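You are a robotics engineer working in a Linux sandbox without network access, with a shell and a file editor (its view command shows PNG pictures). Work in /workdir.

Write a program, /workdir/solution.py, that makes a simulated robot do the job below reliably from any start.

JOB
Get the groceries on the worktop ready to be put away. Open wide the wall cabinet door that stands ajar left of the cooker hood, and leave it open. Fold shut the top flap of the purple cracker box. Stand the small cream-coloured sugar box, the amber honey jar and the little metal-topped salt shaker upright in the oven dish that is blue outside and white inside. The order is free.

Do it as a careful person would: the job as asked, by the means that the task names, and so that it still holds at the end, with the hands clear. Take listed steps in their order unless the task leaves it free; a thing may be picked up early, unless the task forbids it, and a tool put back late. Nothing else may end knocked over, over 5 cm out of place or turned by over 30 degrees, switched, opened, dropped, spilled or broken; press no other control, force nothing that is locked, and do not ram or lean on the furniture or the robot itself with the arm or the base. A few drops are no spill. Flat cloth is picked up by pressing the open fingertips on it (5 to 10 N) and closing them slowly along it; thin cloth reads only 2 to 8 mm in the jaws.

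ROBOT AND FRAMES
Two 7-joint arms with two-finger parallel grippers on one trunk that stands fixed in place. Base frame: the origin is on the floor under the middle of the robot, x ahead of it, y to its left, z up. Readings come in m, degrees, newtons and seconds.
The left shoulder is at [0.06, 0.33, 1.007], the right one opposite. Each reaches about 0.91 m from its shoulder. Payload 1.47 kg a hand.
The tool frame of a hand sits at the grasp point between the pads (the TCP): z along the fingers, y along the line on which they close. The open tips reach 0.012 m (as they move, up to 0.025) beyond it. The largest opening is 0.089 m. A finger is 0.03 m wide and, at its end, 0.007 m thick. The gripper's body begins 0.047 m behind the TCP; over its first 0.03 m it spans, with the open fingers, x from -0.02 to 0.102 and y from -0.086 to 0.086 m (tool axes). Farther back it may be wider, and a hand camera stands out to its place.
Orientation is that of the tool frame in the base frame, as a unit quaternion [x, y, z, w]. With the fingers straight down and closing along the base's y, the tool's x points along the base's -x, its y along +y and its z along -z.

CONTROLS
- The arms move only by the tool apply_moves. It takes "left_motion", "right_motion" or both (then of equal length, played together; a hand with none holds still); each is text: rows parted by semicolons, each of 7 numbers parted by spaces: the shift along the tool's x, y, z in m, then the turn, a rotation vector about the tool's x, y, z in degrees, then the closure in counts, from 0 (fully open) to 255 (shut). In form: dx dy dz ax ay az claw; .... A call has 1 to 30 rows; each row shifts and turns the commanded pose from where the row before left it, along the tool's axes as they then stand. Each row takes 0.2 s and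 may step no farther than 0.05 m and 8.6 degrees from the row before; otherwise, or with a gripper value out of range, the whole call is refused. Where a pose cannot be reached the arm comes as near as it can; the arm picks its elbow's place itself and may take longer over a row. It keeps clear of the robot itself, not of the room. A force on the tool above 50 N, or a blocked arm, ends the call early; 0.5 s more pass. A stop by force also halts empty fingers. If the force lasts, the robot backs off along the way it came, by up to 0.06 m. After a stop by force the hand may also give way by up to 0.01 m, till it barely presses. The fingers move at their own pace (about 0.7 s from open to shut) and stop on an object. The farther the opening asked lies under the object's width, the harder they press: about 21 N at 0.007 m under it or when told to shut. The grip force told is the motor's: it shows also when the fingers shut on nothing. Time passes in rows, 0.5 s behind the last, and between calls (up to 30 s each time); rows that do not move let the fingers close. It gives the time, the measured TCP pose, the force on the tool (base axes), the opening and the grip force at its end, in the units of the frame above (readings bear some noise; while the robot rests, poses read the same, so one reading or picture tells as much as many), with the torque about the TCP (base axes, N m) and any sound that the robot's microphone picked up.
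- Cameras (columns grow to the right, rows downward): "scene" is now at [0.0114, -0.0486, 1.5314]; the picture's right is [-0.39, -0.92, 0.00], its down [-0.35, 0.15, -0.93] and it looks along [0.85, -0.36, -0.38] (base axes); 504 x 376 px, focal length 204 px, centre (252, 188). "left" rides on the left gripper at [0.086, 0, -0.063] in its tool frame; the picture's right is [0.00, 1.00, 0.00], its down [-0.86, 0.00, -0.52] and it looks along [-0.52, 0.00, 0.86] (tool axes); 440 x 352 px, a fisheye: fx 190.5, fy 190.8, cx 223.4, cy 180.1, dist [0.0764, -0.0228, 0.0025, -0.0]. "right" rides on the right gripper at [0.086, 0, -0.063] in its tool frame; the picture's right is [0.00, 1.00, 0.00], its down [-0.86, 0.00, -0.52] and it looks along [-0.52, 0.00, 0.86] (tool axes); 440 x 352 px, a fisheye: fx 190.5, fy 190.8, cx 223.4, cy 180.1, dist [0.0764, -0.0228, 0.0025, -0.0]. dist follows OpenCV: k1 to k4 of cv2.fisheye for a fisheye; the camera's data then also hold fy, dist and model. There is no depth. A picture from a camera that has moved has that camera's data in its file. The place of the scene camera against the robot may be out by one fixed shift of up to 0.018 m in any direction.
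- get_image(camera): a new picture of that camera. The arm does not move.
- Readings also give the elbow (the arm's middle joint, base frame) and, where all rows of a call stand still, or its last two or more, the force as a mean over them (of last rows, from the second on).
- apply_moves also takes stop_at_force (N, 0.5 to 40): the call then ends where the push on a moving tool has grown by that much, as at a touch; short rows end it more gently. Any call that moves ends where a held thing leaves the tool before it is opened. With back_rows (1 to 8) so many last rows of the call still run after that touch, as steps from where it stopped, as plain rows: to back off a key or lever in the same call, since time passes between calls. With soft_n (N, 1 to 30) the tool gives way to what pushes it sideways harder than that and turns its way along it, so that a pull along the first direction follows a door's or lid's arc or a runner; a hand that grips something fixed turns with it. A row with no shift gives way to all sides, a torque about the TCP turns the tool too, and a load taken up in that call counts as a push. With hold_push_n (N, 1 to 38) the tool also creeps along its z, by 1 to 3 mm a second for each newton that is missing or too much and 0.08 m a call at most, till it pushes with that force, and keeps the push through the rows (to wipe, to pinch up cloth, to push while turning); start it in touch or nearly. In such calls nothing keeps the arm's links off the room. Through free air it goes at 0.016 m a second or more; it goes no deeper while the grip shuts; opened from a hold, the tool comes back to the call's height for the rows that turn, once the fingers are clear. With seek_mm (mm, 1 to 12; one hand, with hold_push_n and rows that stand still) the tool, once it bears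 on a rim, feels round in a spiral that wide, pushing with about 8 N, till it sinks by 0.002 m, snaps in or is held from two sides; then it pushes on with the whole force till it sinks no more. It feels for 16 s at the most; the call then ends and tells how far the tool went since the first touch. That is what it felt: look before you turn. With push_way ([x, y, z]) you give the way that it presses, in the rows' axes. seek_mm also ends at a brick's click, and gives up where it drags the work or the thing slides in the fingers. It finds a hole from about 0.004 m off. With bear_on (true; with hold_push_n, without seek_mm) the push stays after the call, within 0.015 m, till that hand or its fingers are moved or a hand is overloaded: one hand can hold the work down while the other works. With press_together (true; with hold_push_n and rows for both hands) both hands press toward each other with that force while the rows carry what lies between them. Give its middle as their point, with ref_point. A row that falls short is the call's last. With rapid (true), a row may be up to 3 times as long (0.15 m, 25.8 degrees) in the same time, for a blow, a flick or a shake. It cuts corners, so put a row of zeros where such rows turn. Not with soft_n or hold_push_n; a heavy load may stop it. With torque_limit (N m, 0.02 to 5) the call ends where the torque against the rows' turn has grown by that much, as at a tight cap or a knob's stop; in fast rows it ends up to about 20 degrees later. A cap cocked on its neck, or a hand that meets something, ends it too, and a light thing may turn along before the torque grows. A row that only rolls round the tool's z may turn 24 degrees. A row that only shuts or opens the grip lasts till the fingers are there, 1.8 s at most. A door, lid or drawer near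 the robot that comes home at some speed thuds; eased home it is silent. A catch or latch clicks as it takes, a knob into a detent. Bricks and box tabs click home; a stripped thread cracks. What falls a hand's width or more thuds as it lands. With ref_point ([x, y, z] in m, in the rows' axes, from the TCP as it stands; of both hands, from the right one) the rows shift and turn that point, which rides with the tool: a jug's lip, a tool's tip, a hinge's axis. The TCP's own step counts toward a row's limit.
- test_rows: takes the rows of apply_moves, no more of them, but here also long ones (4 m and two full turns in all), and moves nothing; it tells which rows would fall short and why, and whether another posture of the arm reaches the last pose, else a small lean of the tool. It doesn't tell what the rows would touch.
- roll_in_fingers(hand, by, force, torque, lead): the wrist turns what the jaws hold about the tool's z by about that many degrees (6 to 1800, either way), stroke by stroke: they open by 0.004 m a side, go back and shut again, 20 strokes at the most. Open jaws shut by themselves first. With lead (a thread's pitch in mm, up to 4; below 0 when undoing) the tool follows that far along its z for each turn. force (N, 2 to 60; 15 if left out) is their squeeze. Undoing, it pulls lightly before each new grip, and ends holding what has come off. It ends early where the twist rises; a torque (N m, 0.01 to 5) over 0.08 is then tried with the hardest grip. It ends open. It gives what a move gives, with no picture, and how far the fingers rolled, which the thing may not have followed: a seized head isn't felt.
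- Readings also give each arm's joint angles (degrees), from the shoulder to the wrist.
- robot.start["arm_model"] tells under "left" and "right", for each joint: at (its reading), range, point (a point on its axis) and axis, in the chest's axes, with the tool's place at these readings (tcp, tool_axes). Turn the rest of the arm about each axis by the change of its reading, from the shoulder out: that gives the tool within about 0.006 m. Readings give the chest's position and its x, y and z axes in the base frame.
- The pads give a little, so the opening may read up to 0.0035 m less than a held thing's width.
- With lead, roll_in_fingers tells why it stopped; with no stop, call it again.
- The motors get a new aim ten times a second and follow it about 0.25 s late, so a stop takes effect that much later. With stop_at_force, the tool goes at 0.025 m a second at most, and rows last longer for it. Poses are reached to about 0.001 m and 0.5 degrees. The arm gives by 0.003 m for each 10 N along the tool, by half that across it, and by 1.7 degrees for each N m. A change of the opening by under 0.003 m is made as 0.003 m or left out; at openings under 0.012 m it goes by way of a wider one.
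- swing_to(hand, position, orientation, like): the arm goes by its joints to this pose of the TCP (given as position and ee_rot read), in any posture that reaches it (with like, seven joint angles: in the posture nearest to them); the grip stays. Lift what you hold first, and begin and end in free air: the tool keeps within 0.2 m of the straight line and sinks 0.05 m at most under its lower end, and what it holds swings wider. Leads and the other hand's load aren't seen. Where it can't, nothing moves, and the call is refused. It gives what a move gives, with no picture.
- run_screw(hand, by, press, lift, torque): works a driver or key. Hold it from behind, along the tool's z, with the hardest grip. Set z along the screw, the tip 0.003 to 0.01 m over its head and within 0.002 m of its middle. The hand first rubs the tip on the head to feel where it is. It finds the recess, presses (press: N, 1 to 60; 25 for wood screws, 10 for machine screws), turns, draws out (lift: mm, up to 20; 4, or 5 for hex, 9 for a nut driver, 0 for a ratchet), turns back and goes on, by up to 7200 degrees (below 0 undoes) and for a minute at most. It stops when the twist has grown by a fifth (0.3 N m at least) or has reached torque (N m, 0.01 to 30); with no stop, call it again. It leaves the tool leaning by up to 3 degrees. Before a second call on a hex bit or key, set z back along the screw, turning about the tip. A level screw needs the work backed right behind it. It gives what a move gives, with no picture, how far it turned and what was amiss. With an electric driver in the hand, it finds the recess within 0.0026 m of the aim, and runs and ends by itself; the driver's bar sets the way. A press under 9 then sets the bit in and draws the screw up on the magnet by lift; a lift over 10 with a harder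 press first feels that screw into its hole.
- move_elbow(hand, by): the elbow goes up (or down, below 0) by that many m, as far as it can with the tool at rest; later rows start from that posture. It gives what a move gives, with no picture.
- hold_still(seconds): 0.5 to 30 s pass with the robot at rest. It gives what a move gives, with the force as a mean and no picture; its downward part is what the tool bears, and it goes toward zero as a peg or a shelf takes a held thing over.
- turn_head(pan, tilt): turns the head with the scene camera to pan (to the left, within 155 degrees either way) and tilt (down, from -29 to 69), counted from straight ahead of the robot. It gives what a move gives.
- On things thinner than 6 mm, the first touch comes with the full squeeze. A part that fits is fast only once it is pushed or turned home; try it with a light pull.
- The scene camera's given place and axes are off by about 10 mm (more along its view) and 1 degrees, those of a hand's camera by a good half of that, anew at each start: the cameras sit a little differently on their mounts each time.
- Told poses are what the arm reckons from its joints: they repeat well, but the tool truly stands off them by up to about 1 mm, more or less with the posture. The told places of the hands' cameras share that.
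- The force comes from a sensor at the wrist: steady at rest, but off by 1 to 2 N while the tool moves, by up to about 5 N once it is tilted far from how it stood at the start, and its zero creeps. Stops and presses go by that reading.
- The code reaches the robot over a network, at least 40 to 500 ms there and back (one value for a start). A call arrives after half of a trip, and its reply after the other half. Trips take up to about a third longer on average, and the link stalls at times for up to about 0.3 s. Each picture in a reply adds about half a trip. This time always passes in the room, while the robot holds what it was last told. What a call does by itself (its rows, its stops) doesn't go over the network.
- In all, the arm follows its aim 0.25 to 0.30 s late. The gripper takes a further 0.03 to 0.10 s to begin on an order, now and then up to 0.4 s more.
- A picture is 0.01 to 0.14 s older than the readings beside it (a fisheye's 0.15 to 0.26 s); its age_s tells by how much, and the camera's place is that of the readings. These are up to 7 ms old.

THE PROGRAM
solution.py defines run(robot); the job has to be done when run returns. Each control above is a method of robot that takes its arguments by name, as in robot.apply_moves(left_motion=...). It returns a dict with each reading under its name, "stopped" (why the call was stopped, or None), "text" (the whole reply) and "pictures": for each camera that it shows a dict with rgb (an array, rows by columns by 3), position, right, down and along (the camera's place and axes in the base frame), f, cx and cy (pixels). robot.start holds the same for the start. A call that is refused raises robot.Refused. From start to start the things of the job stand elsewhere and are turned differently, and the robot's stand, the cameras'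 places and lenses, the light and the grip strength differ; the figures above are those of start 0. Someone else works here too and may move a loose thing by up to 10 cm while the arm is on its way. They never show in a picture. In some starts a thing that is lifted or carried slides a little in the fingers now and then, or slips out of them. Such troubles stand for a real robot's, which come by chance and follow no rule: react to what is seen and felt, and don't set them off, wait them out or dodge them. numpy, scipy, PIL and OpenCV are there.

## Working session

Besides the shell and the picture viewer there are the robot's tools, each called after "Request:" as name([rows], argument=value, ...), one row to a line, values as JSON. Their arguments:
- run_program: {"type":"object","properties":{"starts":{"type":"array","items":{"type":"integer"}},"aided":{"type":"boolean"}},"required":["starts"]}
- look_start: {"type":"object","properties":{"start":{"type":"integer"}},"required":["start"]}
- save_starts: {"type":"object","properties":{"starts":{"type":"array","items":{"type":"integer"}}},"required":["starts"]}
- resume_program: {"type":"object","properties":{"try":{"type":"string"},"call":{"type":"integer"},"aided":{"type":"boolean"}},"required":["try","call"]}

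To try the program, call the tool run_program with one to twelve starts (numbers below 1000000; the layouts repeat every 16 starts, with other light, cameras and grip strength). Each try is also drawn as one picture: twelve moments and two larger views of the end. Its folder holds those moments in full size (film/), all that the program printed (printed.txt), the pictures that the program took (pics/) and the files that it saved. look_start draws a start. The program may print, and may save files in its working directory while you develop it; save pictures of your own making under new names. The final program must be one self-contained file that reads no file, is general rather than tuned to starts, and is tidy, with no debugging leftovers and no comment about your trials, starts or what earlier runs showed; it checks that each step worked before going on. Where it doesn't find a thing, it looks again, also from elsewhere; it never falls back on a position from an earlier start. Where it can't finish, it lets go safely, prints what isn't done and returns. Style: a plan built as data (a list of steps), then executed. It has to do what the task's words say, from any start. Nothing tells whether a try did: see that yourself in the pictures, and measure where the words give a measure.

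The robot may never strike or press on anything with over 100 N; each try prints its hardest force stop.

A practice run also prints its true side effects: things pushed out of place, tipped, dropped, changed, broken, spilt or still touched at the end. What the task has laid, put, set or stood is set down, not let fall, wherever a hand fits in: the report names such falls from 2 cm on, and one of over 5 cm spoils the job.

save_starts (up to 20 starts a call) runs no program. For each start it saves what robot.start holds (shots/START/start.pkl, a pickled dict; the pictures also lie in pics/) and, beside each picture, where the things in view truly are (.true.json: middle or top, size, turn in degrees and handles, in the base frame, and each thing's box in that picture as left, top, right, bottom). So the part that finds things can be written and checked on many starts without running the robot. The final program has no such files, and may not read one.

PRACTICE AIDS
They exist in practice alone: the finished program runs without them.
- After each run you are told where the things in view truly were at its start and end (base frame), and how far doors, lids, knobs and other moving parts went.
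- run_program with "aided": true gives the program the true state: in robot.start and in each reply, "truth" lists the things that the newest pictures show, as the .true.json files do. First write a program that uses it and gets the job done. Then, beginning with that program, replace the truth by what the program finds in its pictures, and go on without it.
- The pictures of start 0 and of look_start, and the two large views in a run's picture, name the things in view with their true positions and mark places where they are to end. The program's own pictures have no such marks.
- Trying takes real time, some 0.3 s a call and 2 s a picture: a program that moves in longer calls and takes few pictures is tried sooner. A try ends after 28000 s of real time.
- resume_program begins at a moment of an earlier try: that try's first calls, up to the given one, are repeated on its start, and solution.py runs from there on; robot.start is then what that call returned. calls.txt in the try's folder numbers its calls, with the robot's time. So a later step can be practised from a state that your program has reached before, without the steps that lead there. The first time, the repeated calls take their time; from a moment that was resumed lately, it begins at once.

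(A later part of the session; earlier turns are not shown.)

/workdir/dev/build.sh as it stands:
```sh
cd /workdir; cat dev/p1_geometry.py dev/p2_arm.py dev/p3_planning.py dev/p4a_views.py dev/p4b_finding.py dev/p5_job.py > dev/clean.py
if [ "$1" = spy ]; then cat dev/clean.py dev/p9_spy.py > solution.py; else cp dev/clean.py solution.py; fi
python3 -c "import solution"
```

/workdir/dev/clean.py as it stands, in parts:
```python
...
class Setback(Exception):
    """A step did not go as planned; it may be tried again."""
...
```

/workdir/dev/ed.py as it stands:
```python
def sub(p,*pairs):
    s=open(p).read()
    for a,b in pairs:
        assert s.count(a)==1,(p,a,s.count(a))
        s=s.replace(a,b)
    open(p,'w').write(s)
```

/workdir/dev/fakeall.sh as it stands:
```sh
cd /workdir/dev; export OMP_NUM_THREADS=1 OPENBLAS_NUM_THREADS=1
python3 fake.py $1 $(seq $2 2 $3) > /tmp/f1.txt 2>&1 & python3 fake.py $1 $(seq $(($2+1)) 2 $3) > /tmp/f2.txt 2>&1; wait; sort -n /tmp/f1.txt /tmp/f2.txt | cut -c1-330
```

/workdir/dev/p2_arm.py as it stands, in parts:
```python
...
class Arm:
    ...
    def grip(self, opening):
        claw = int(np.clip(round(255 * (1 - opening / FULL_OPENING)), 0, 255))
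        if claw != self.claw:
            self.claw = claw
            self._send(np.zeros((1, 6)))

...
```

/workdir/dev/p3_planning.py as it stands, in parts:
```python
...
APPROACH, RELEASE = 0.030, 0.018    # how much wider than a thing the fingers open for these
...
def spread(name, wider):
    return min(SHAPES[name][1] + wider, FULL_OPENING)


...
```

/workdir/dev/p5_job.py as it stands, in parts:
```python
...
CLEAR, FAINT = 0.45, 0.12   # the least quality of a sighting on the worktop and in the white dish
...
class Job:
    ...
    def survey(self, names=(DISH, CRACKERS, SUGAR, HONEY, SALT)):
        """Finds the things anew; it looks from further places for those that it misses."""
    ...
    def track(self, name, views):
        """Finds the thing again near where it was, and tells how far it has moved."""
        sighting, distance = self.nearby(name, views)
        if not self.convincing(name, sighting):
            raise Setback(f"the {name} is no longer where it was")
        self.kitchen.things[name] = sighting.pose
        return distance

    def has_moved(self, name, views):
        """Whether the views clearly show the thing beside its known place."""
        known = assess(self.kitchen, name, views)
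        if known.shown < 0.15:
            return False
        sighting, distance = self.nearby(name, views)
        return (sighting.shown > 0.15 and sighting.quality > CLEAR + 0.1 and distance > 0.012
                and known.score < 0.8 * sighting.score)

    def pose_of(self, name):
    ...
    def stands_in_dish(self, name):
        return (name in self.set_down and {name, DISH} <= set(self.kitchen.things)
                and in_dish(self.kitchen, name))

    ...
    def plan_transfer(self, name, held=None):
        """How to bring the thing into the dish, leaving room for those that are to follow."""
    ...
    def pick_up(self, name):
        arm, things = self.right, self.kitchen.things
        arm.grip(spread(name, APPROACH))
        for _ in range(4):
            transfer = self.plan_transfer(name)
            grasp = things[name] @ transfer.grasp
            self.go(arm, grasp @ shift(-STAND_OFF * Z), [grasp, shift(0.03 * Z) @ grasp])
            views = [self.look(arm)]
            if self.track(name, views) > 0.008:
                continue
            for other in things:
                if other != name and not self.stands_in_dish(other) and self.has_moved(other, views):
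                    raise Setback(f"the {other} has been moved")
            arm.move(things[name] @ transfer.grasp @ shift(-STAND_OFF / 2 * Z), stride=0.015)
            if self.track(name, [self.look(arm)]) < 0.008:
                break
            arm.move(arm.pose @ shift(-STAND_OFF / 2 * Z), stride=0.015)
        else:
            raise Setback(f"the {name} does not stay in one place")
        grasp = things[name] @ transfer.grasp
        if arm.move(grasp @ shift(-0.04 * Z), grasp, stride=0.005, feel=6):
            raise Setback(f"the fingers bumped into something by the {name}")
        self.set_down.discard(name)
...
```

View /workdir/runs/010_start6/film.png

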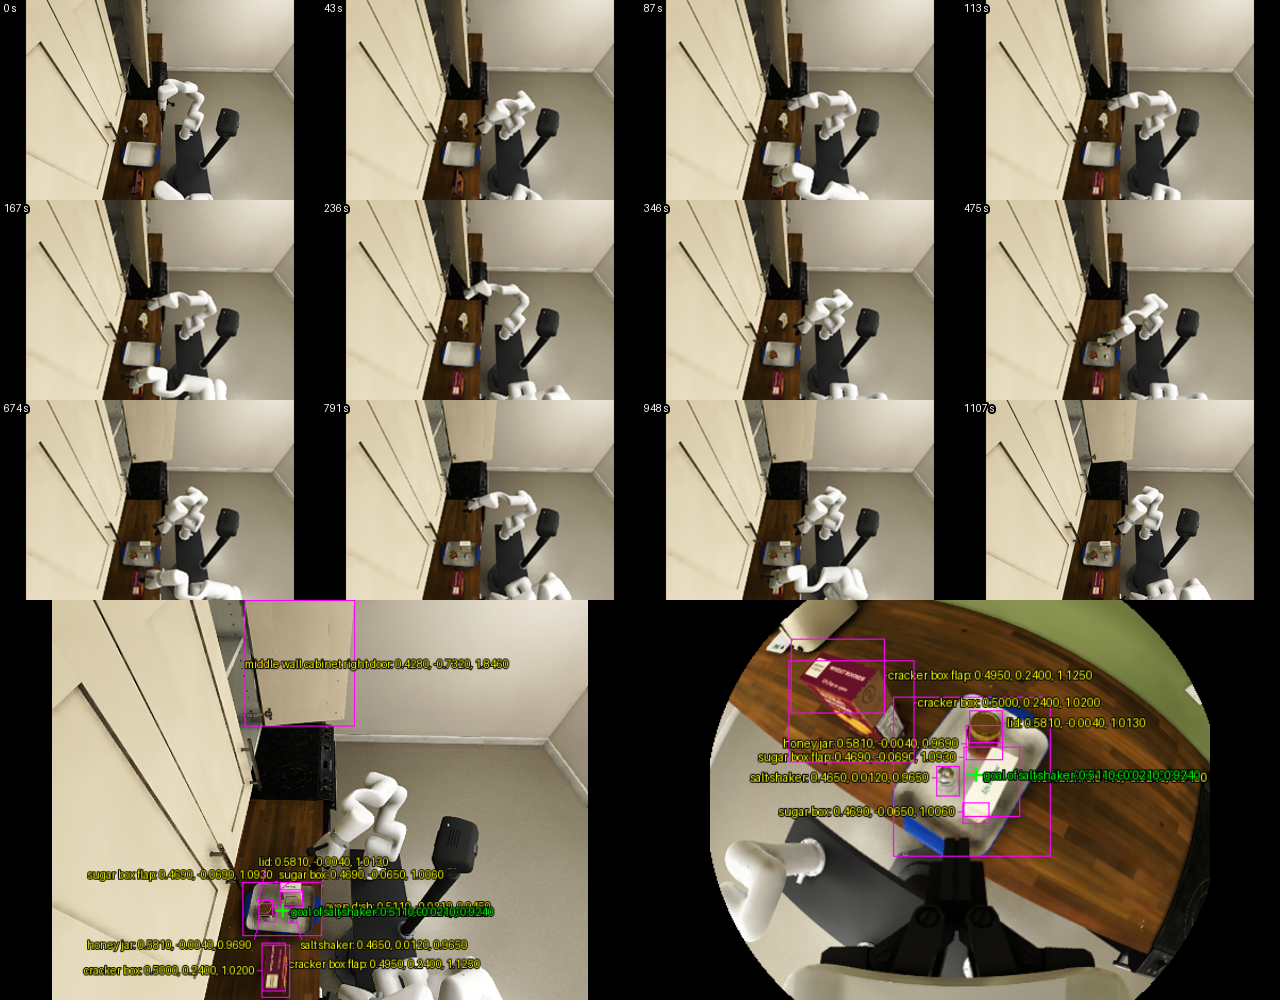

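```bash
cd /workdir/dev; sh fakeall.sh plain 0 15; sh fakeall.sh moved 0 79 | grep -v '| $'
```

```text
0  240s/11s hon t35 h5, sal t35 h-32, sug t30 h44 | 
1  235s/9s hon t35 h-9, sal t35 h-44, sug t30 h23 | 
2  240s/9s hon t35 h17, sal t35 h16, sug t40 h17 | 
3  234s/10s hon t35 h1, sal t35 h-16, sug t30 h35 | 
4  235s/9s hon t20 h-51, sal t20 h-32, sug t40 h-33 | 
5  236s/8s sal t35 h9, hon t35 h5, sug t30 h-97 | 
6  244s/10s sal t35 h-37, sug t30 h63, hon t35 h20 | 
7  247s/8s sug t50 h-22, sal t45 h1, hon t35 h17 | 
8  246s/11s hon t35 h10, sal t35 h1, sug t40 h1 | 
9  243s/10s sal t35 h37, hon t35 h15, sug t40 h-91 | 
10  238s/10s hon t20 h68, sal t20 h-34, sug t40 h5 | 
11  247s/15s hon t55 h36, sal t35 h-71, sug t40 h-56 | 
12  241s/9s hon t45 h-3, sal t35 h-9, sug t40 h-48 | 
13  242s/10s sal t35 h12, hon t35 h59, sug t40 h13 | 
14  246s/10s hon t35 h-27, sal t35 h-61, sug t40 h-22 | 
15  237s/10s hon t35 h45, sal t35 h-10, sug t40 h-7 | 
7 sugar box at [ 0.72 -0.45] 310s/13s sal t55 h-29, hon t35 h17 | there is no way to bring the sugar box into the dish. NOT DONE: stand the sugar box in the oven dish
12 sugar box at [ 0.69 -0.66] 307s/11s hon t35 h-3, sal t35 h-9 | there is no way to bring the sugar box into the dish. NOT DONE: stand the sugar box in the oven dish
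39 salt shaker at [ 0.97 -0.3 ] 306s/11s hon t35 h17, sug t30 h-22 | there is no way to bring the salt shaker into the dish. NOT DONE: stand the salt shaker in the oven dish
```

```bash
cd /workdir/dev; sh build.sh spy
```

```text
(no output)
```

Request:
run_program(starts=[20,21,23,27,28,29], aided=true)

```text
start 20: the program ran to its end; ended at 408 s after 222 calls; force stops 0; side effects: none; picture: runs/011_start20/film.png
truly, at the start (base frame, m): middle wall cabinet right door middle [0.578, -0.589, 1.846], turned to 29.0 degrees (shut 0.0, open 100.0); cracker box flap middle [0.562, 0.19, 1.158], turned to 59.9 degrees (shut 0.0, open 190.0); sugar box middle [0.512, -0.422, 1.0], turned 147.0 degrees; oven dish middle [0.518, -0.07, 0.945], turned 5.0 degrees; honey jar middle [0.478, -0.273, 0.963], turned 24.0 degrees; salt shaker middle [0.743, -0.357, 0.959], turned -47.0 degrees; sugar box flap middle [0.514, -0.419, 1.085], turned to -0.0 degrees (shut 0.0, open 190.0); lid middle [0.478, -0.273, 1.007], turned 24.0 degrees; cracker sleeve middle [0.55, 0.224, 1.019], turned -90.0 degrees; cracker box middle [0.55, 0.19, 1.02], turned -90.0 degrees; cracker sleeve middle [0.55, 0.156, 1.019], turned -70.0 degrees
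truly, at the end (base frame, m): middle wall cabinet right door middle [0.478, -0.782, 1.846], turned to 100.0 degrees (shut 0.0, open 100.0); cracker box flap middle [0.545, 0.19, 1.125], turned to -0.0 degrees (shut 0.0, open 190.0); sugar box middle [0.476, -0.117, 1.006], turned -168.0 degrees; oven dish middle [0.518, -0.07, 0.945], turned 5.0 degrees; honey jar middle [0.583, -0.062, 0.969], turned 102.0 degrees; salt shaker middle [0.45, -0.047, 0.965], turned 24.0 degrees; sugar box flap middle [0.476, -0.113, 1.091], turned to 0.0 degrees (shut 0.0, open 190.0); lid middle [0.583, -0.062, 1.013], turned 102.0 degrees; cracker box middle [0.55, 0.19, 1.02], turned -90.0 degrees
truly, parts that move: middle wall cabinet right door turns from 0 (shut) to 100 (open) degrees: 29 at the start, 29 to 100 on the way, 100 at the end; cracker box flap turns from 0 (shut) to 190 (open) degrees: 59.9 at the start, -0 to 59.9 on the way, -0 at the end; sugar box flap turns from 0 (shut) to 190 (open) degrees: -0 at the start, -0 to -0 on the way, 0 at the end; front left burner knob turns from 0 (shut) to 160 (open) degrees: 0 at the start, 0 to 0 on the way, 0 at the end; toaster browning dial turns from 0 (shut) to 250 (open) degrees: 100 at the start, 100 to 100 on the way, 100 at the end; toaster lever slides from 0 (shut) to 76 (open) mm: -0 at the start, -0 to -0 on the way, -0 at the end; wide top drawer slides from 0 (shut) to 480 (open) mm: 0 at the start, 0 to 0 on the way, 0 at the end; middle wall cabinet left door turns from 0 (shut) to 94 (open) degrees: 0 at the start, 0 to 0 on the way, 0 at the end

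start 21: the program ran to its end; ended at 393 s after 182 calls; force stops 0; side effects: none; picture: runs/011_start21/film.png
truly, at the start (base frame, m): middle wall cabinet right door middle [0.528, -0.639, 1.846], turned to 29.0 degrees (shut 0.0, open 100.0); cracker box flap middle [0.512, 0.14, 1.158], turned to 59.9 degrees (shut 0.0, open 190.0); sugar box middle [0.373, -0.508, 1.0], turned -97.0 degrees; oven dish middle [0.56, -0.1, 0.945], turned 0.0 degrees; honey jar middle [0.503, -0.305, 0.963], turned 80.0 degrees; salt shaker middle [0.726, -0.34, 0.959], turned 114.0 degrees; sugar box flap middle [0.369, -0.507, 1.085], turned to -0.0 degrees (shut 0.0, open 190.0); lid middle [0.503, -0.305, 1.007], turned 80.0 degrees; cracker sleeve middle [0.5, 0.174, 1.019], turned -90.0 degrees; cracker box middle [0.5, 0.14, 1.02], turned -90.0 degrees; cracker sleeve middle [0.5, 0.106, 1.019], turned -70.0 degrees
truly, at the end (base frame, m): middle wall cabinet right door middle [0.428, -0.832, 1.846], turned to 100.0 degrees (shut 0.0, open 100.0); cracker box flap middle [0.495, 0.14, 1.125], turned to -0.0 degrees (shut 0.0, open 190.0); sugar box middle [0.517, -0.145, 1.006], turned 7.0 degrees; oven dish middle [0.56, -0.1, 0.945], turned 0.0 degrees; honey jar middle [0.627, -0.098, 0.969], turned 87.0 degrees; salt shaker middle [0.497, -0.069, 0.965], turned 130.0 degrees; sugar box flap middle [0.517, -0.149, 1.091], turned to 0.2 degrees (shut 0.0, open 190.0); lid middle [0.627, -0.098, 1.013], turned 87.0 degrees; cracker box middle [0.5, 0.14, 1.02], turned -90.0 degrees
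truly, parts that move: middle wall cabinet right door turns from 0 (shut) to 100 (open) degrees: 29 at the start, 29 to 100 on the way, 100 at the end; cracker box flap turns from 0 (shut) to 190 (open) degrees: 59.9 at the start, -0 to 59.9 on the way, -0 at the end; sugar box flap turns from 0 (shut) to 190 (open) degrees: -0 at the start, -0 to 0.2 on the way, 0.2 at the end; front left burner knob turns from 0 (shut) to 160 (open) degrees: 0 at the start, 0 to 0 on the way, 0 at the end; toaster browning dial turns from 0 (shut) to 250 (open) degrees: 100 at the start, 100 to 100 on the way, 100 at the end; toaster lever slides from 0 (shut) to 76 (open) mm: -0 at the start, -0 to -0 on the way, -0 at the end; wide top drawer slides from 0 (shut) to 480 (open) mm: 0 at the start, 0 to 0 on the way, 0 at the end; middle wall cabinet left door turns from 0 (shut) to 94 (open) degrees: 0 at the start, 0 to 0 on the way, 0 at the end

start 23: the program ran to its end; ended at 403 s after 216 calls; force stops 0; side effects: none; picture: runs/011_start23/film.png
truly, at the start (base frame, m): middle wall cabinet right door middle [0.678, -0.489, 1.846], turned to 29.0 degrees (shut 0.0, open 100.0); cracker box flap middle [0.662, 0.29, 1.158], turned to 59.9 degrees (shut 0.0, open 190.0); sugar box middle [0.661, -0.401, 1.0], turned -22.0 degrees; oven dish middle [0.623, 0.062, 0.945], turned -2.0 degrees; honey jar middle [0.579, -0.199, 0.963], turned -88.0 degrees; salt shaker middle [0.909, -0.336, 0.959], turned 166.0 degrees; lid middle [0.579, -0.199, 1.007], turned -88.0 degrees; sugar box flap middle [0.66, -0.405, 1.085], turned to -0.0 degrees (shut 0.0, open 190.0); cracker sleeve middle [0.65, 0.324, 1.019], turned -90.0 degrees; cracker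 box middle [0.65, 0.29, 1.02], turned -90.0 degrees; cracker sleeve middle [0.65, 0.256, 1.019], turned -70.0 degrees
truly, at the end (base frame, m): middle wall cabinet right door middle [0.578, -0.682, 1.846], turned to 100.0 degrees (shut 0.0, open 100.0); cracker box flap middle [0.645, 0.29, 1.125], turned to -0.0 degrees (shut 0.0, open 190.0); sugar box middle [0.705, 0.045, 1.006], turned 75.0 degrees; oven dish middle [0.623, 0.062, 0.945], turned -2.0 degrees; honey jar middle [0.545, 0.065, 0.969], turned -109.0 degrees; salt shaker middle [0.628, 0.094, 0.965], turned -157.0 degrees; lid middle [0.545, 0.065, 1.013], turned -109.0 degrees; sugar box flap middle [0.708, 0.044, 1.091], turned to 0.1 degrees (shut 0.0, open 190.0); cracker box middle [0.65, 0.29, 1.02], turned -90.0 degrees
truly, parts that move: middle wall cabinet right door turns from 0 (shut) to 100 (open) degrees: 29 at the start, 29 to 100 on the way, 100 at the end; cracker box flap turns from 0 (shut) to 190 (open) degrees: 59.9 at the start, -0 to 59.9 on the way, -0 at the end; sugar box flap turns from 0 (shut) to 190 (open) degrees: -0 at the start, -0 to 0.1 on the way, 0.1 at the end; front left burner knob turns from 0 (shut) to 160 (open) degrees: 0 at the start, 0 to 0 on the way, 0 at the end; back left burner knob turns from 0 (shut) to 160 (open) degrees: 0 at the start, 0 to 0 on the way, 0 at the end; wide top drawer slides from 0 (shut) to 480 (open) mm: 0 at the start, 0 to 0 on the way, 0 at the end; middle wall cabinet left door turns from 0 (shut) to 94 (open) degrees: 0 at the start, 0 to 0 on the way, 0 at the end

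start 27: the program ran to its end; ended at 421 s after 232 calls; force stops 0; side effects: none; picture: runs/011_start27/film.png
truly, at the start (base frame, m): middle wall cabinet right door middle [0.578, -0.489, 1.846], turned to 29.0 degrees (shut 0.0, open 100.0); cracker box flap middle [0.562, 0.29, 1.158], turned to 59.9 degrees (shut 0.0, open 190.0); sugar box middle [0.688, -0.438, 1.0], turned 124.0 degrees; oven dish middle [0.805, 0.069, 0.945], turned -149.0 degrees; honey jar middle [0.463, -0.223, 0.963], turned 51.0 degrees; salt shaker middle [0.766, -0.341, 0.959], turned 64.0 degrees; lid middle [0.463, -0.223, 1.007], turned 51.0 degrees; cracker sleeve middle [0.55, 0.324, 1.019], turned -90.0 degrees; cracker box middle [0.55, 0.29, 1.02], turned -90.0 degrees; cracker sleeve middle [0.55, 0.256, 1.019], turned -70.0 degrees; sugar box flap middle [0.691, -0.436, 1.085], turned to -0.0 degrees (shut 0.0, open 190.0)
truly, at the end (base frame, m): middle wall cabinet right door middle [0.478, -0.682, 1.846], turned to 100.0 degrees (shut 0.0, open 100.0); cracker box flap middle [0.545, 0.29, 1.125], turned to -0.0 degrees (shut 0.0, open 190.0); sugar box middle [0.734, 0.079, 1.006], turned -148.0 degrees; oven dish middle [0.805, 0.069, 0.945], turned -149.0 degrees; honey jar middle [0.828, 0.064, 0.969], turned 71.0 degrees; salt shaker middle [0.745, 0.016, 0.965], turned 150.0 degrees; cracker box middle [0.55, 0.29, 1.02], turned -90.0 degrees; sugar box flap middle [0.732, 0.083, 1.096], turned to 13.2 degrees (shut 0.0, open 190.0)
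truly, parts that move: middle wall cabinet right door turns from 0 (shut) to 100 (open) degrees: 29 at the start, 29 to 100 on the way, 100 at the end; cracker box flap turns from 0 (shut) to 190 (open) degrees: 59.9 at the start, -0 to 59.9 on the way, -0 at the end; sugar box flap turns from 0 (shut) to 190 (open) degrees: -0 at the start, -0 to 42.3 on the way, 13.2 at the end; front left burner knob turns from 0 (shut) to 160 (open) degrees: 0 at the start, 0 to 0 on the way, 0 at the end; back left burner knob turns from 0 (shut) to 160 (open) degrees: 0 at the start, 0 to 0 on the way, 0 at the end; wide top drawer slides from 0 (shut) to 480 (open) mm: 0 at the start, 0 to 0 on the way, 0 at the end; middle wall cabinet left door turns from 0 (shut) to 94 (open) degrees: 0 at the start, 0 to 0 on the way, 0 at the end

start 28: the program ran to its end; ended at 397 s after 229 calls; force stops 0; side effects: none; picture: runs/011_start28/film.png
truly, at the start (base frame, m): middle wall cabinet right door middle [0.628, -0.639, 1.846], turned to 29.0 degrees (shut 0.0, open 100.0); cracker box flap middle [0.612, 0.14, 1.158], turned to 59.9 degrees (shut 0.0, open 190.0); sugar box middle [0.648, -0.689, 1.0], turned -48.0 degrees; oven dish middle [0.754, -0.096, 0.945], turned -178.0 degrees; honey jar middle [0.546, -0.34, 0.963], turned -153.0 degrees; salt shaker middle [0.66, -0.433, 0.959], turned 141.0 degrees; lid middle [0.546, -0.34, 1.007], turned -153.0 degrees; cracker sleeve middle [0.6, 0.174, 1.019], turned -90.0 degrees; cracker box middle [0.6, 0.14, 1.02], turned -90.0 degrees; cracker sleeve middle [0.6, 0.106, 1.019], turned -70.0 degrees
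truly, at the end (base frame, m): middle wall cabinet right door middle [0.528, -0.832, 1.846], turned to 100.0 degrees (shut 0.0, open 100.0); cracker box flap middle [0.595, 0.14, 1.125], turned to -0.0 degrees (shut 0.0, open 190.0); sugar box middle [0.712, -0.143, 1.006], turned 1.0 degrees; oven dish middle [0.754, -0.096, 0.945], turned -177.0 degrees; honey jar middle [0.824, -0.091, 0.969], turned -150.0 degrees; salt shaker middle [0.709, -0.067, 0.965], turned -167.0 degrees; sugar box flap middle [0.712, -0.147, 1.091], turned to -0.0 degrees (shut 0.0, open 190.0); cracker box middle [0.6, 0.14, 1.02], turned -90.0 degrees
truly, parts that move: middle wall cabinet right door turns from 0 (shut) to 100 (open) degrees: 29 at the start, 29 to 100 on the way, 100 at the end; cracker box flap turns from 0 (shut) to 190 (open) degrees: 59.9 at the start, -0 to 59.9 on the way, -0 at the end; sugar box flap turns from 0 (shut) to 190 (open) degrees: -0 at the start, -0 to 0.1 on the way, -0 at the end; toaster browning dial turns from 0 (shut) to 250 (open) degrees: 100 at the start, 100 to 100 on the way, 100 at the end; wide top drawer slides from 0 (shut) to 480 (open) mm: 0 at the start, 0 to 0 on the way, 0 at the end; front left burner knob turns from 0 (shut) to 160 (open) degrees: 0 at the start, 0 to 0 on the way, 0 at the end; back left burner knob turns from 0 (shut) to 160 (open) degrees: 0 at the start, 0 to 0 on the way, 0 at the end; middle wall cabinet left door turns from 0 (shut) to 94 (open) degrees: 0 at the start, 0 to 0 on the way, 0 at the end

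start 29: the program ran to its end; ended at 791 s after 416 calls; force stops 0; side effects: none; picture: runs/011_start29/film.png
truly, at the start (base frame, m): middle wall cabinet right door middle [0.628, -0.539, 1.846], turned to 29.0 degrees (shut 0.0, open 100.0); cracker box flap middle [0.612, 0.24, 1.158], turned to 59.9 degrees (shut 0.0, open 190.0); sugar box middle [0.708, -0.216, 1.0], turned -167.0 degrees; oven dish middle [0.673, -0.042, 0.945], turned -177.0 degrees; honey jar middle [0.574, -0.226, 0.963], turned -166.0 degrees; salt shaker middle [0.664, -0.374, 0.959], turned -108.0 degrees; lid middle [0.574, -0.226, 1.007], turned -166.0 degrees; cracker sleeve middle [0.6, 0.274, 1.019], turned -90.0 degrees; cracker box middle [0.6, 0.24, 1.02], turned -90.0 degrees; cracker sleeve middle [0.6, 0.206, 1.019], turned -70.0 degrees; sugar box flap middle [0.707, -0.212, 1.085], turned to -0.0 degrees (shut 0.0, open 190.0)
truly, at the end (base frame, m): middle wall cabinet right door middle [0.528, -0.732, 1.846], turned to 100.0 degrees (shut 0.0, open 100.0); cracker box flap middle [0.595, 0.24, 1.125], turned to -0.0 degrees (shut 0.0, open 190.0); sugar box middle [0.609, 0.002, 1.006], turned -179.0 degrees; oven dish middle [0.673, -0.042, 0.945], turned -177.0 degrees; honey jar middle [0.741, -0.038, 0.969], turned 157.0 degrees; salt shaker middle [0.632, -0.075, 0.965], turned -23.0 degrees; sugar box flap middle [0.609, 0.006, 1.091], turned to 0.3 degrees (shut 0.0, open 190.0); cracker box middle [0.6, 0.24, 1.02], turned -90.0 degrees
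truly, parts that move: middle wall cabinet right door turns from 0 (shut) to 100 (open) degrees: 29 at the start, 29 to 100 on the way, 100 at the end; cracker box flap turns from 0 (shut) to 190 (open) degrees: 59.9 at the start, -0 to 59.9 on the way, -0 at the end; sugar box flap turns from 0 (shut) to 190 (open) degrees: -0 at the start, -0 to 0.3 on the way, 0.3 at the end; front left burner knob turns from 0 (shut) to 160 (open) degrees: 0 at the start, 0 to 0 on the way, 0 at the end; back left burner knob turns from 0 (shut) to 160 (open) degrees: 0 at the start, 0 to 0 on the way, 0 at the end; wide top drawer slides from 0 (shut) to 480 (open) mm: 0 at the start, 0 to 0 on the way, 0 at the end; middle wall cabinet left door turns from 0 (shut) to 94 (open) degrees: 0 at the start, 0 to 0 on the way, 0 at the end
```

```bash
cd /workdir/runs; cat > /tmp/sum.sh <<'E'
for d in /workdir/runs/$1*; do echo "== $(basename $d)"; grep -v "^  locate\|^  assess\|^      truth\|grip \|^Done\|^  mount\|^PLAN\|^  cabinet\|^  door\|^  flap\|force on\|stop_at\|push" $d/log.txt | cut -c1-170; done
E
sh /tmp/sum.sh 011; grep -n "" 011_start29/log.txt | sed -n 20,200p | cut -c1-130 | grep -v "assess\|grip"
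```

```text
== 011_start20
    125s apply_moves stopped in row 4 (right hand): the held thing left the tool; the commanded pose is now the []
Setback in trying to stand the honey jar in the oven dish: the right arm was stopped: stopped in row 4 (right hand): the held thing left the tool; the commanded pose is n
END sim 408s cpu 46s
== 011_start21
END sim 392s cpu 32s
== 011_start23
Setback in trying to stand the sugar box in the oven dish: the oven dish has been moved.
END sim 403s cpu 47s
== 011_start27
    220s apply_moves stopped in row 9 (right hand): the held thing left the tool; the commanded pose is now the []
Setback in trying to stand the sugar box in the oven dish: the right arm was stopped: stopped in row 9 (right hand): the held thing left the tool; the commanded pose is n
END sim 421s cpu 46s
== 011_start28
Setback in trying to stand the honey jar in the oven dish: the sugar box has been moved.
END sim 396s cpu 47s
== 011_start29
Setback in trying to stand the salt shaker in the oven dish: the oven dish has been moved.
Setback in trying to stand the salt shaker in the oven dish: the oven dish has been moved.
Setback in trying to stand the salt shaker in the oven dish: the oven dish has been moved.
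Setback in trying to stand the salt shaker in the oven dish: the oven dish has been moved.
Setback in trying to stand the salt shaker in the oven dish: the oven dish has been moved.
Setback in trying to stand the salt shaker in the oven dish: the oven dish has been moved.
END sim 791s cpu 127s
20:  locate[22] oven dish   [ 0.676 -0.041] q0.95 s4.4 err [3 1 0] 0°
21:  locate[22] cracker box [0.596 0.243] q0.90 s2.8 err [-4  3  0] -1°
22:  flap 0 true -0.0
23:  locate[22] sugar box   [ 0.708 -0.217] q0.86 s4.3 err [ 0 -1  0] -0°
24:  locate[22] honey jar   [ 0.576 -0.223] q0.78 s4.2 err [2 3 2]
25:  locate[22] salt shaker [ 0.664 -0.373] q0.95 s4.9 err [0 1 0]
26:PLAN 177s salt shaker cost 0.05 tilt 35 heading 15 -> 41
27:  locate[23] salt shaker [ 0.665 -0.376] q0.90 s1.0 err [ 1 -2  0]
29:  locate[23] oven dish   [ 0.637 -0.007] q0.94 s0.3 err [-36  35   0] 85°
30:Setback in trying to stand the salt shaker in the oven dish: the oven dish has been moved.
31:  locate[31] oven dish   [ 0.677 -0.043] q0.96 s4.4 err [ 4 -1  0] -0°
32:  locate[31] cracker box [0.596 0.244] q0.90 s2.8 err [-4  4  0] -2°
33:  flap 0 true -0.0
34:  locate[31] sugar box   [ 0.71  -0.217] q0.86 s4.3 err [ 2 -1  0] -0°
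35:  locate[31] honey jar   [ 0.575 -0.223] q0.79 s4.2 err [1 3 2]
36:  locate[31] salt shaker [ 0.664 -0.374] q0.95 s4.8 err [0 0 0]
37:PLAN 236s salt shaker cost 0.05 tilt 35 heading 15 -> 41
38:  locate[32] salt shaker [ 0.664 -0.376] q0.89 s1.0 err [ 0 -2  0]
40:  locate[32] oven dish   [ 0.637 -0.011] q0.92 s0.3 err [-36  31   0] 83°
41:Setback in trying to stand the salt shaker in the oven dish: the oven dish has been moved.
42:  locate[40] oven dish   [ 0.676 -0.042] q0.95 s4.4 err [3 0 0] 0°
43:  locate[40] cracker box [0.596 0.244] q0.91 s2.8 err [-4  4  0] -1°
44:  flap 0 true -0.0
45:  locate[40] sugar box   [ 0.709 -0.217] q0.87 s4.3 err [ 1 -1  0] -1°
46:  locate[40] honey jar   [ 0.574 -0.224] q0.77 s4.3 err [0 2 2]
47:  locate[40] salt shaker [ 0.664 -0.374] q0.95 s4.9 err [0 0 0]
48:PLAN 298s salt shaker cost 0.05 tilt 35 heading 15 -> 41
49:  locate[41] salt shaker [ 0.665 -0.377] q0.90 s1.0 err [ 1 -3  0]
51:  locate[41] oven dish   [ 0.63  -0.009] q0.95 s0.3 err [-43  33   0] 89°
52:Setback in trying to stand the salt shaker in the oven dish: the oven dish has been moved.
53:  locate[49] oven dish   [ 0.678 -0.042] q0.96 s4.4 err [5 0 0] -0°
54:  locate[49] cracker box [0.597 0.243] q0.91 s2.8 err [-3  3  0] -1°
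55:  flap 0 true -0.0
56:  locate[49] sugar box   [ 0.709 -0.217] q0.87 s4.3 err [ 1 -1  0] -2°
57:  locate[49] honey jar   [ 0.575 -0.224] q0.79 s4.2 err [1 2 2]
58:  locate[49] salt shaker [ 0.664 -0.374] q0.95 s4.9 err [0 0 0]
59:PLAN 360s salt shaker cost 0.05 tilt 35 heading 15 -> 41
60:  locate[50] salt shaker [ 0.664 -0.376] q0.90 s1.0 err [ 0 -2  0]
62:  locate[50] oven dish   [ 0.632 -0.007] q0.95 s0.3 err [-41  35   0] 90°
63:Setback in trying to stand the salt shaker in the oven dish: the oven dish has been moved.
64:  locate[58] oven dish   [ 0.677 -0.043] q0.95 s4.4 err [ 4 -1  0] 0°
65:  locate[58] cracker box [0.598 0.244] q0.90 s2.8 err [-2  4  0] -2°
66:  flap 0 true -0.0
67:  locate[58] sugar box   [ 0.71  -0.216] q0.86 s4.3 err [2 0 0] -1°
68:  locate[58] honey jar   [ 0.575 -0.224] q0.75 s4.2 err [1 2 2]
69:  locate[58] salt shaker [ 0.664 -0.374] q0.95 s4.9 err [0 0 0]
70:PLAN 427s salt shaker cost 0.05 tilt 35 heading 15 -> 41
71:  locate[59] salt shaker [ 0.665 -0.377] q0.88 s1.0 err [ 1 -3  0]
73:  locate[59] oven dish   [ 0.636 -0.008] q0.95 s0.3 err [-37  34   0] 88°
74:Setback in trying to stand the salt shaker in the oven dish: the oven dish has been moved.
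75:  locate[67] oven dish   [ 0.677 -0.042] q0.95 s4.4 err [4 0 0] -0°
76:  locate[67] cracker box [0.598 0.245] q0.90 s2.8 err [-2  5  0] -2°
77:  flap 0 true -0.0
78:  locate[67] sugar box   [ 0.71  -0.217] q0.87 s4.3 err [ 2 -1  0] -2°
79:  locate[67] honey jar   [ 0.575 -0.224] q0.77 s4.2 err [1 2 2]
80:  locate[67] salt shaker [ 0.664 -0.374] q0.95 s4.9 err [0 0 0]
81:PLAN 491s honey jar cost 0.03 tilt 35 heading 60 -> 23
82:  locate[68] honey jar   [ 0.577 -0.226] q0.77 s1.0 err [3 0 2]
84:  locate[68] oven dish   [ 0.677 -0.044] q0.94 s0.9 err [ 4 -2  0] -0°
87:  locate[68] sugar box   [ 0.706 -0.212] q0.74 s0.9 err [-2  4  0] 7°
89:  locate[68] salt shaker [ 0.664 -0.371] q0.87 s1.0 err [0 3 0]
90:  locate[69] honey jar   [ 0.576 -0.227] q0.77 s1.0 err [ 2 -1  2]
93:      truth honey jar [0.576, -0.226, 0.963] -> [0.576, -0.227, 0.982] tilt 0
94:      truth honey jar [0.576, -0.227, 0.982] -> [0.598, -0.172, 1.086] tilt 0
95:      truth honey jar [0.598, -0.172, 1.086] -> [0.74, -0.039, 1.043] tilt 0
97:  locate[70] oven dish   [ 0.677 -0.04 ] q0.92 s0.4 err [4 2 0] 0°
98:      truth honey jar [0.74, -0.039, 1.043] -> [0.741, -0.039, 0.998] tilt 0
99:      truth honey jar [0.741, -0.039, 0.998] -> [0.741, -0.038, 0.969] tilt 0
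100:    527s apply_moves stopped in row 18 (right hand): the force on the tool changed by as much as was asked; the []
102:PLAN 539s sugar box cost 0.04 tilt 30 heading 11 -> 1
103:  locate[73] sugar box   [ 0.709 -0.217] q0.96 s1.0 err [ 1 -1  0] -0°
105:  locate[73] oven dish   [ 0.675 -0.045] q0.96 s0.7 err [ 2 -3  0] 0°
107:  locate[73] cracker box [0.599 0.233] q0.75 s0.3 err [-1 -7  0] 0°
109:  locate[73] salt shaker [ 0.665 -0.374] q0.90 s1.0 err [1 0 0]
110:  locate[74] sugar box   [ 0.711 -0.217] q0.95 s1.0 err [ 3 -1  0] -0°
113:      truth sugar box [0.708, -0.217, 1.001] -> [0.709, -0.217, 1.021] tilt 0
114:      truth sugar box [0.709, -0.217, 1.021] -> [0.608, 0.0, 1.082] tilt 1
116:  locate[75] oven dish   [ 0.678 -0.045] q0.95 s0.5 err [ 5 -3  0] 0°
117:      truth sugar box [0.607, 0.0, 1.081] -> [0.609, 0.001, 1.037] tilt 1
118:      truth sugar box [0.609, 0.001, 1.037] -> [0.608, 0.001, 1.007] tilt 1
119:    573s apply_moves stopped in row 18 (right hand): the force on the tool changed by as much as was asked; the []
121:  door[79] 27.0 0.59 true 29.0
122:    645s apply_moves stopped in row 19 (right hand): the force on the tool changed by as much as was asked; the []
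123:  door[81] 100.5 0.43 true 100.0
124:  locate[89] oven dish   [ 0.678 -0.042] q0.92 s2.8 err [5 0 0] 1°
125:  locate[89] cracker box [0.598 0.244] q0.90 s2.7 err [-2  4  0] -2°
126:  flap 0 true -0.0
129:  locate[89] salt shaker [ 0.664 -0.373] q0.95 s4.9 err [0 1 0]
130:PLAN 709s salt shaker cost 0.22 tilt 45 heading -0 -> 84
131:  locate[90] salt shaker [ 0.664 -0.375] q0.88 s1.0 err [ 0 -1  0]
133:  locate[90] oven dish   [ 0.676 -0.043] q0.92 s0.5 err [ 3 -1  0] 0°
135:  locate[91] salt shaker [ 0.664 -0.376] q0.86 s1.0 err [ 0 -2  0]
138:      truth salt shaker [0.664, -0.376, 0.959] -> [0.664, -0.375, 0.979] tilt 0
139:      truth salt shaker [0.664, -0.375, 0.979] -> [0.673, -0.323, 1.053] tilt 0
140:      truth salt shaker [0.673, -0.323, 1.053] -> [0.633, -0.075, 1.038] tilt 0
142:  locate[92] oven dish   [ 0.678 -0.043] q0.92 s0.4 err [ 5 -1  0] 2°
143:      truth salt shaker [0.633, -0.075, 1.039] -> [0.632, -0.075, 0.994] tilt 0
144:      truth salt shaker [0.632, -0.075, 0.994] -> [0.632, -0.075, 0.965] tilt 0
145:    746s apply_moves stopped in row 18 (right hand): the force on the tool changed by as much as was asked; the []
147:  locate[102] oven dish   [ 0.677 -0.044] q0.90 s2.5 err [ 4 -2  0] 0°
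148:  locate[102] cracker box [0.598 0.245] q0.90 s2.7 err [-2  5  0] -2°
149:  flap 0 true -0.0
153:Done: fold the cracker box's flap shut
154:Done: stand the salt shaker in the oven dish
155:Done: stand the honey jar in the oven dish
156:Done: stand the sugar box in the oven dish
157:Done: open the cabinet door wide
158:END sim 791s cpu 127s
```

```bash
cd /workdir/runs; grep -B3 "has been moved" 011_start2[38]/log.txt | cut -c5-130; grep -B4 -A9 "left the tool" 011_start2[07]/log.txt | grep "truth\|stopped in" | cut -c5-140; grep -h "assess" 011*/log.txt | awk '{print $2,$4,$5}' | grep -v "^oven\|^crack" | sort | awk '{a[$1]=a[$1]" "$2"/"$3} END{for(k in a)print k,a[k]}' | sed 's/q0//g; s/s//g' | cut -c1-900
```

```text
start23/log.txt-  locate[14] sugar box   [ 0.659 -0.401] q0.95 s1.0 err [-2  0  0] -1°
start23/log.txt-  assess[14] oven dish   q0.90 s0.2 err [1 0 0] 0°
start23/log.txt-  locate[14] oven dish   [0.659 0.097] q0.94 s0.3 err [36 35  0] -88°
start23/log.txt:Setback in trying to stand the sugar box in the oven dish: the oven dish has been moved.

start28/log.txt-  assess[14] cracker box q0.92 s0.1 err [-11   2   0] 8°
start28/log.txt-  assess[14] sugar box   q0.41 s0.3 err [ 1 -2  0] -1°
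start28/log.txt-  locate[14] sugar box   [ 0.639 -0.699] q0.76 s0.3 err [ -9 -10   0] -19°
start28/log.txt:Setback in trying to stand the honey jar in the oven dish: the sugar box has been moved.
start20/log.txt:    125s apply_moves stopped in row 4 (right hand): the held thing left the tool; the commanded pose is now the []
start20/log.txt:Setback in trying to stand the honey jar in the oven dish: the right arm was stopped: stopped in row 4 (right hand): the
start27/log.txt-      truth sugar box [0.687, -0.438, 1.001] -> [0.688, -0.439, 1.021] tilt 0
start27/log.txt-      truth sugar box [0.688, -0.439, 1.021] -> [0.686, -0.437, 1.0] tilt 0
start27/log.txt:    220s apply_moves stopped in row 9 (right hand): the held thing left the tool; the commanded pose is now the []
start27/log.txt:Setback in trying to stand the sugar box in the oven dish: the right arm was stopped: stopped in row 9 (right hand): the
ugar  q-0.39/0.1 .00/0.0 .17/0.7 .18/1.3 .22/0.4 .23/0.5 .24/0.5 .25/1.1 .25/1.2 .30/1.8 .35/1.7 .37/1.8 .41/0.3 .44/0.4 .44/2.9 .44/2.9 .48/3.9 .51/3.7 .52/2.7 .52/3.8 .54/2.7 .62/3.2 .67/0.8 .72/0.9 .97/0.0
alt  .29/0.1 .31/4.0 .32/3.9 .37/1.9 .40/1.8 .47/1.3 .48/0.1 .48/2.8 .48/2.8 .52/3.1 .60/2.2 .61/1.6 .61/1.7 .63/1.2 .63/2.0 .64/1.0 .64/1.1 .66/1.0 .69/1.0 .80/1.0 .85/1.0 .90/1.0
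honey  .00/0.0 .00/0.0 .59/2.1 .60/2.1 .66/4.3 .66/4.9 .67/2.0 .67/4.8 .70/2.0 .70/3.7 .72/2.0 .72/3.3 .76/2.0 .76/4.3 .78/1.9 .78/4.1 .79/1.8
```

```bash
cd /workdir/dev; export OMP_NUM_THREADS=1 OPENBLAS_NUM_THREADS=1; python3 - <<'E'
from ed import sub
sub('p5_job.py',
('''        return (sighting.shown > 0.15 and sighting.quality > CLEAR + 0.1 and distance > 0.012
                and known.score < 0.8 * sighting.score)
''','''        return (distance > 0.015 and sighting.shown > 0.15 and known.score < 0.8 * sighting.score
                and sighting.quality > max(known.quality, CLEAR) + 0.12)
'''),
('''        arm.grip(spread(name, APPROACH))
        for _ in range(4):
            transfer = self.plan_transfer(name)
''','''        for attempt in range(4):
            arm.grip(spread(name, APPROACH))
            transfer = self.plan_transfer(name)
'''),
('''            if self.track(name, views) > 0.008:
                continue
            for other in things:
                if other != name and not self.stands_in_dish(other) and self.has_moved(other, views):
                    raise Setback(f"the {other} has been moved")
''','''            if self.track(name, views) > 0.008:
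                continue
            if attempt == 0 and any(self.has_moved(other, views) for other in things
                                    if other != name and not self.stands_in_dish(other)):
                self.survey()
                continue
'''))
E
grep -n "stopped in row" ../runs/011*/log.txt | grep -v "force on" | head -3; grep -B3 -A1 "force on" ../runs/011_start2[0137]/log.txt | grep "truth" | cut -c14-130 | sed 's/log.txt-      truth//'
```

```text
../runs/011_start20/log.txt:26:    125s apply_moves stopped in row 4 (right hand): the held thing left the tool; the commanded pose is now the []
../runs/011_start20/log.txt:27:Setback in trying to stand the honey jar in the oven dish: the right arm was stopped: stopped in row 4 (right hand): the held thing left the tool; the commanded pose is now the measured one.
../runs/011_start27/log.txt:62:    220s apply_moves stopped in row 9 (right hand): the held thing left the tool; the commanded pose is now the []
tart20/ honey jar [0.581, -0.063, 1.042] -> [0.582, -0.063, 0.998] tilt 0
tart20/ honey jar [0.582, -0.063, 0.998] -> [0.583, -0.062, 0.969] tilt 0
tart20/ salt shaker [0.45, -0.045, 1.016] -> [0.449, -0.046, 0.973] tilt 1
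tart20/ salt shaker [0.449, -0.046, 0.973] -> [0.45, -0.047, 0.965] tilt 1
tart20/ sugar box [0.476, -0.118, 1.081] -> [0.476, -0.117, 1.037] tilt 0
tart20/ sugar box [0.476, -0.117, 1.037] -> [0.477, -0.117, 1.007] tilt 0
tart21/ honey jar [0.627, -0.098, 1.044] -> [0.627, -0.098, 0.999] tilt 1
tart21/ honey jar [0.627, -0.098, 0.999] -> [0.627, -0.098, 0.969] tilt 0
tart21/ salt shaker [0.496, -0.069, 1.04] -> [0.497, -0.069, 0.995] tilt 1
tart21/ salt shaker [0.497, -0.069, 0.995] -> [0.497, -0.069, 0.965] tilt 1
tart21/ sugar box [0.514, -0.144, 1.08] -> [0.515, -0.144, 1.037] tilt 1
tart21/ sugar box [0.515, -0.144, 1.037] -> [0.516, -0.144, 1.007] tilt 0
tart23/ sugar box [0.704, 0.045, 1.08] -> [0.704, 0.045, 1.036] tilt 0
tart23/ sugar box [0.704, 0.045, 1.036] -> [0.704, 0.045, 1.007] tilt 0
tart23/ salt shaker [0.628, 0.094, 1.036] -> [0.628, 0.094, 0.995] tilt 0
tart23/ salt shaker [0.628, 0.094, 0.995] -> [0.628, 0.094, 0.965] tilt 0
tart23/ honey jar [0.545, 0.065, 1.044] -> [0.545, 0.065, 0.998] tilt 0
tart23/ honey jar [0.545, 0.065, 0.998] -> [0.545, 0.065, 0.969] tilt 0
tart27/ honey jar [0.828, 0.062, 1.017] -> [0.827, 0.064, 0.979] tilt 0
tart27/ honey jar [0.827, 0.064, 0.979] -> [0.828, 0.064, 0.969] tilt 0
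tart27/ salt shaker [0.744, 0.016, 1.039] -> [0.745, 0.016, 0.994] tilt 1
tart27/ salt shaker [0.745, 0.016, 0.994] -> [0.745, 0.016, 0.965] tilt 0
tart27/ sugar box [0.735, 0.078, 1.08] -> [0.734, 0.078, 1.036] tilt 1
tart27/ sugar box [0.734, 0.078, 1.036] -> [0.735, 0.079, 1.007] tilt 1
```

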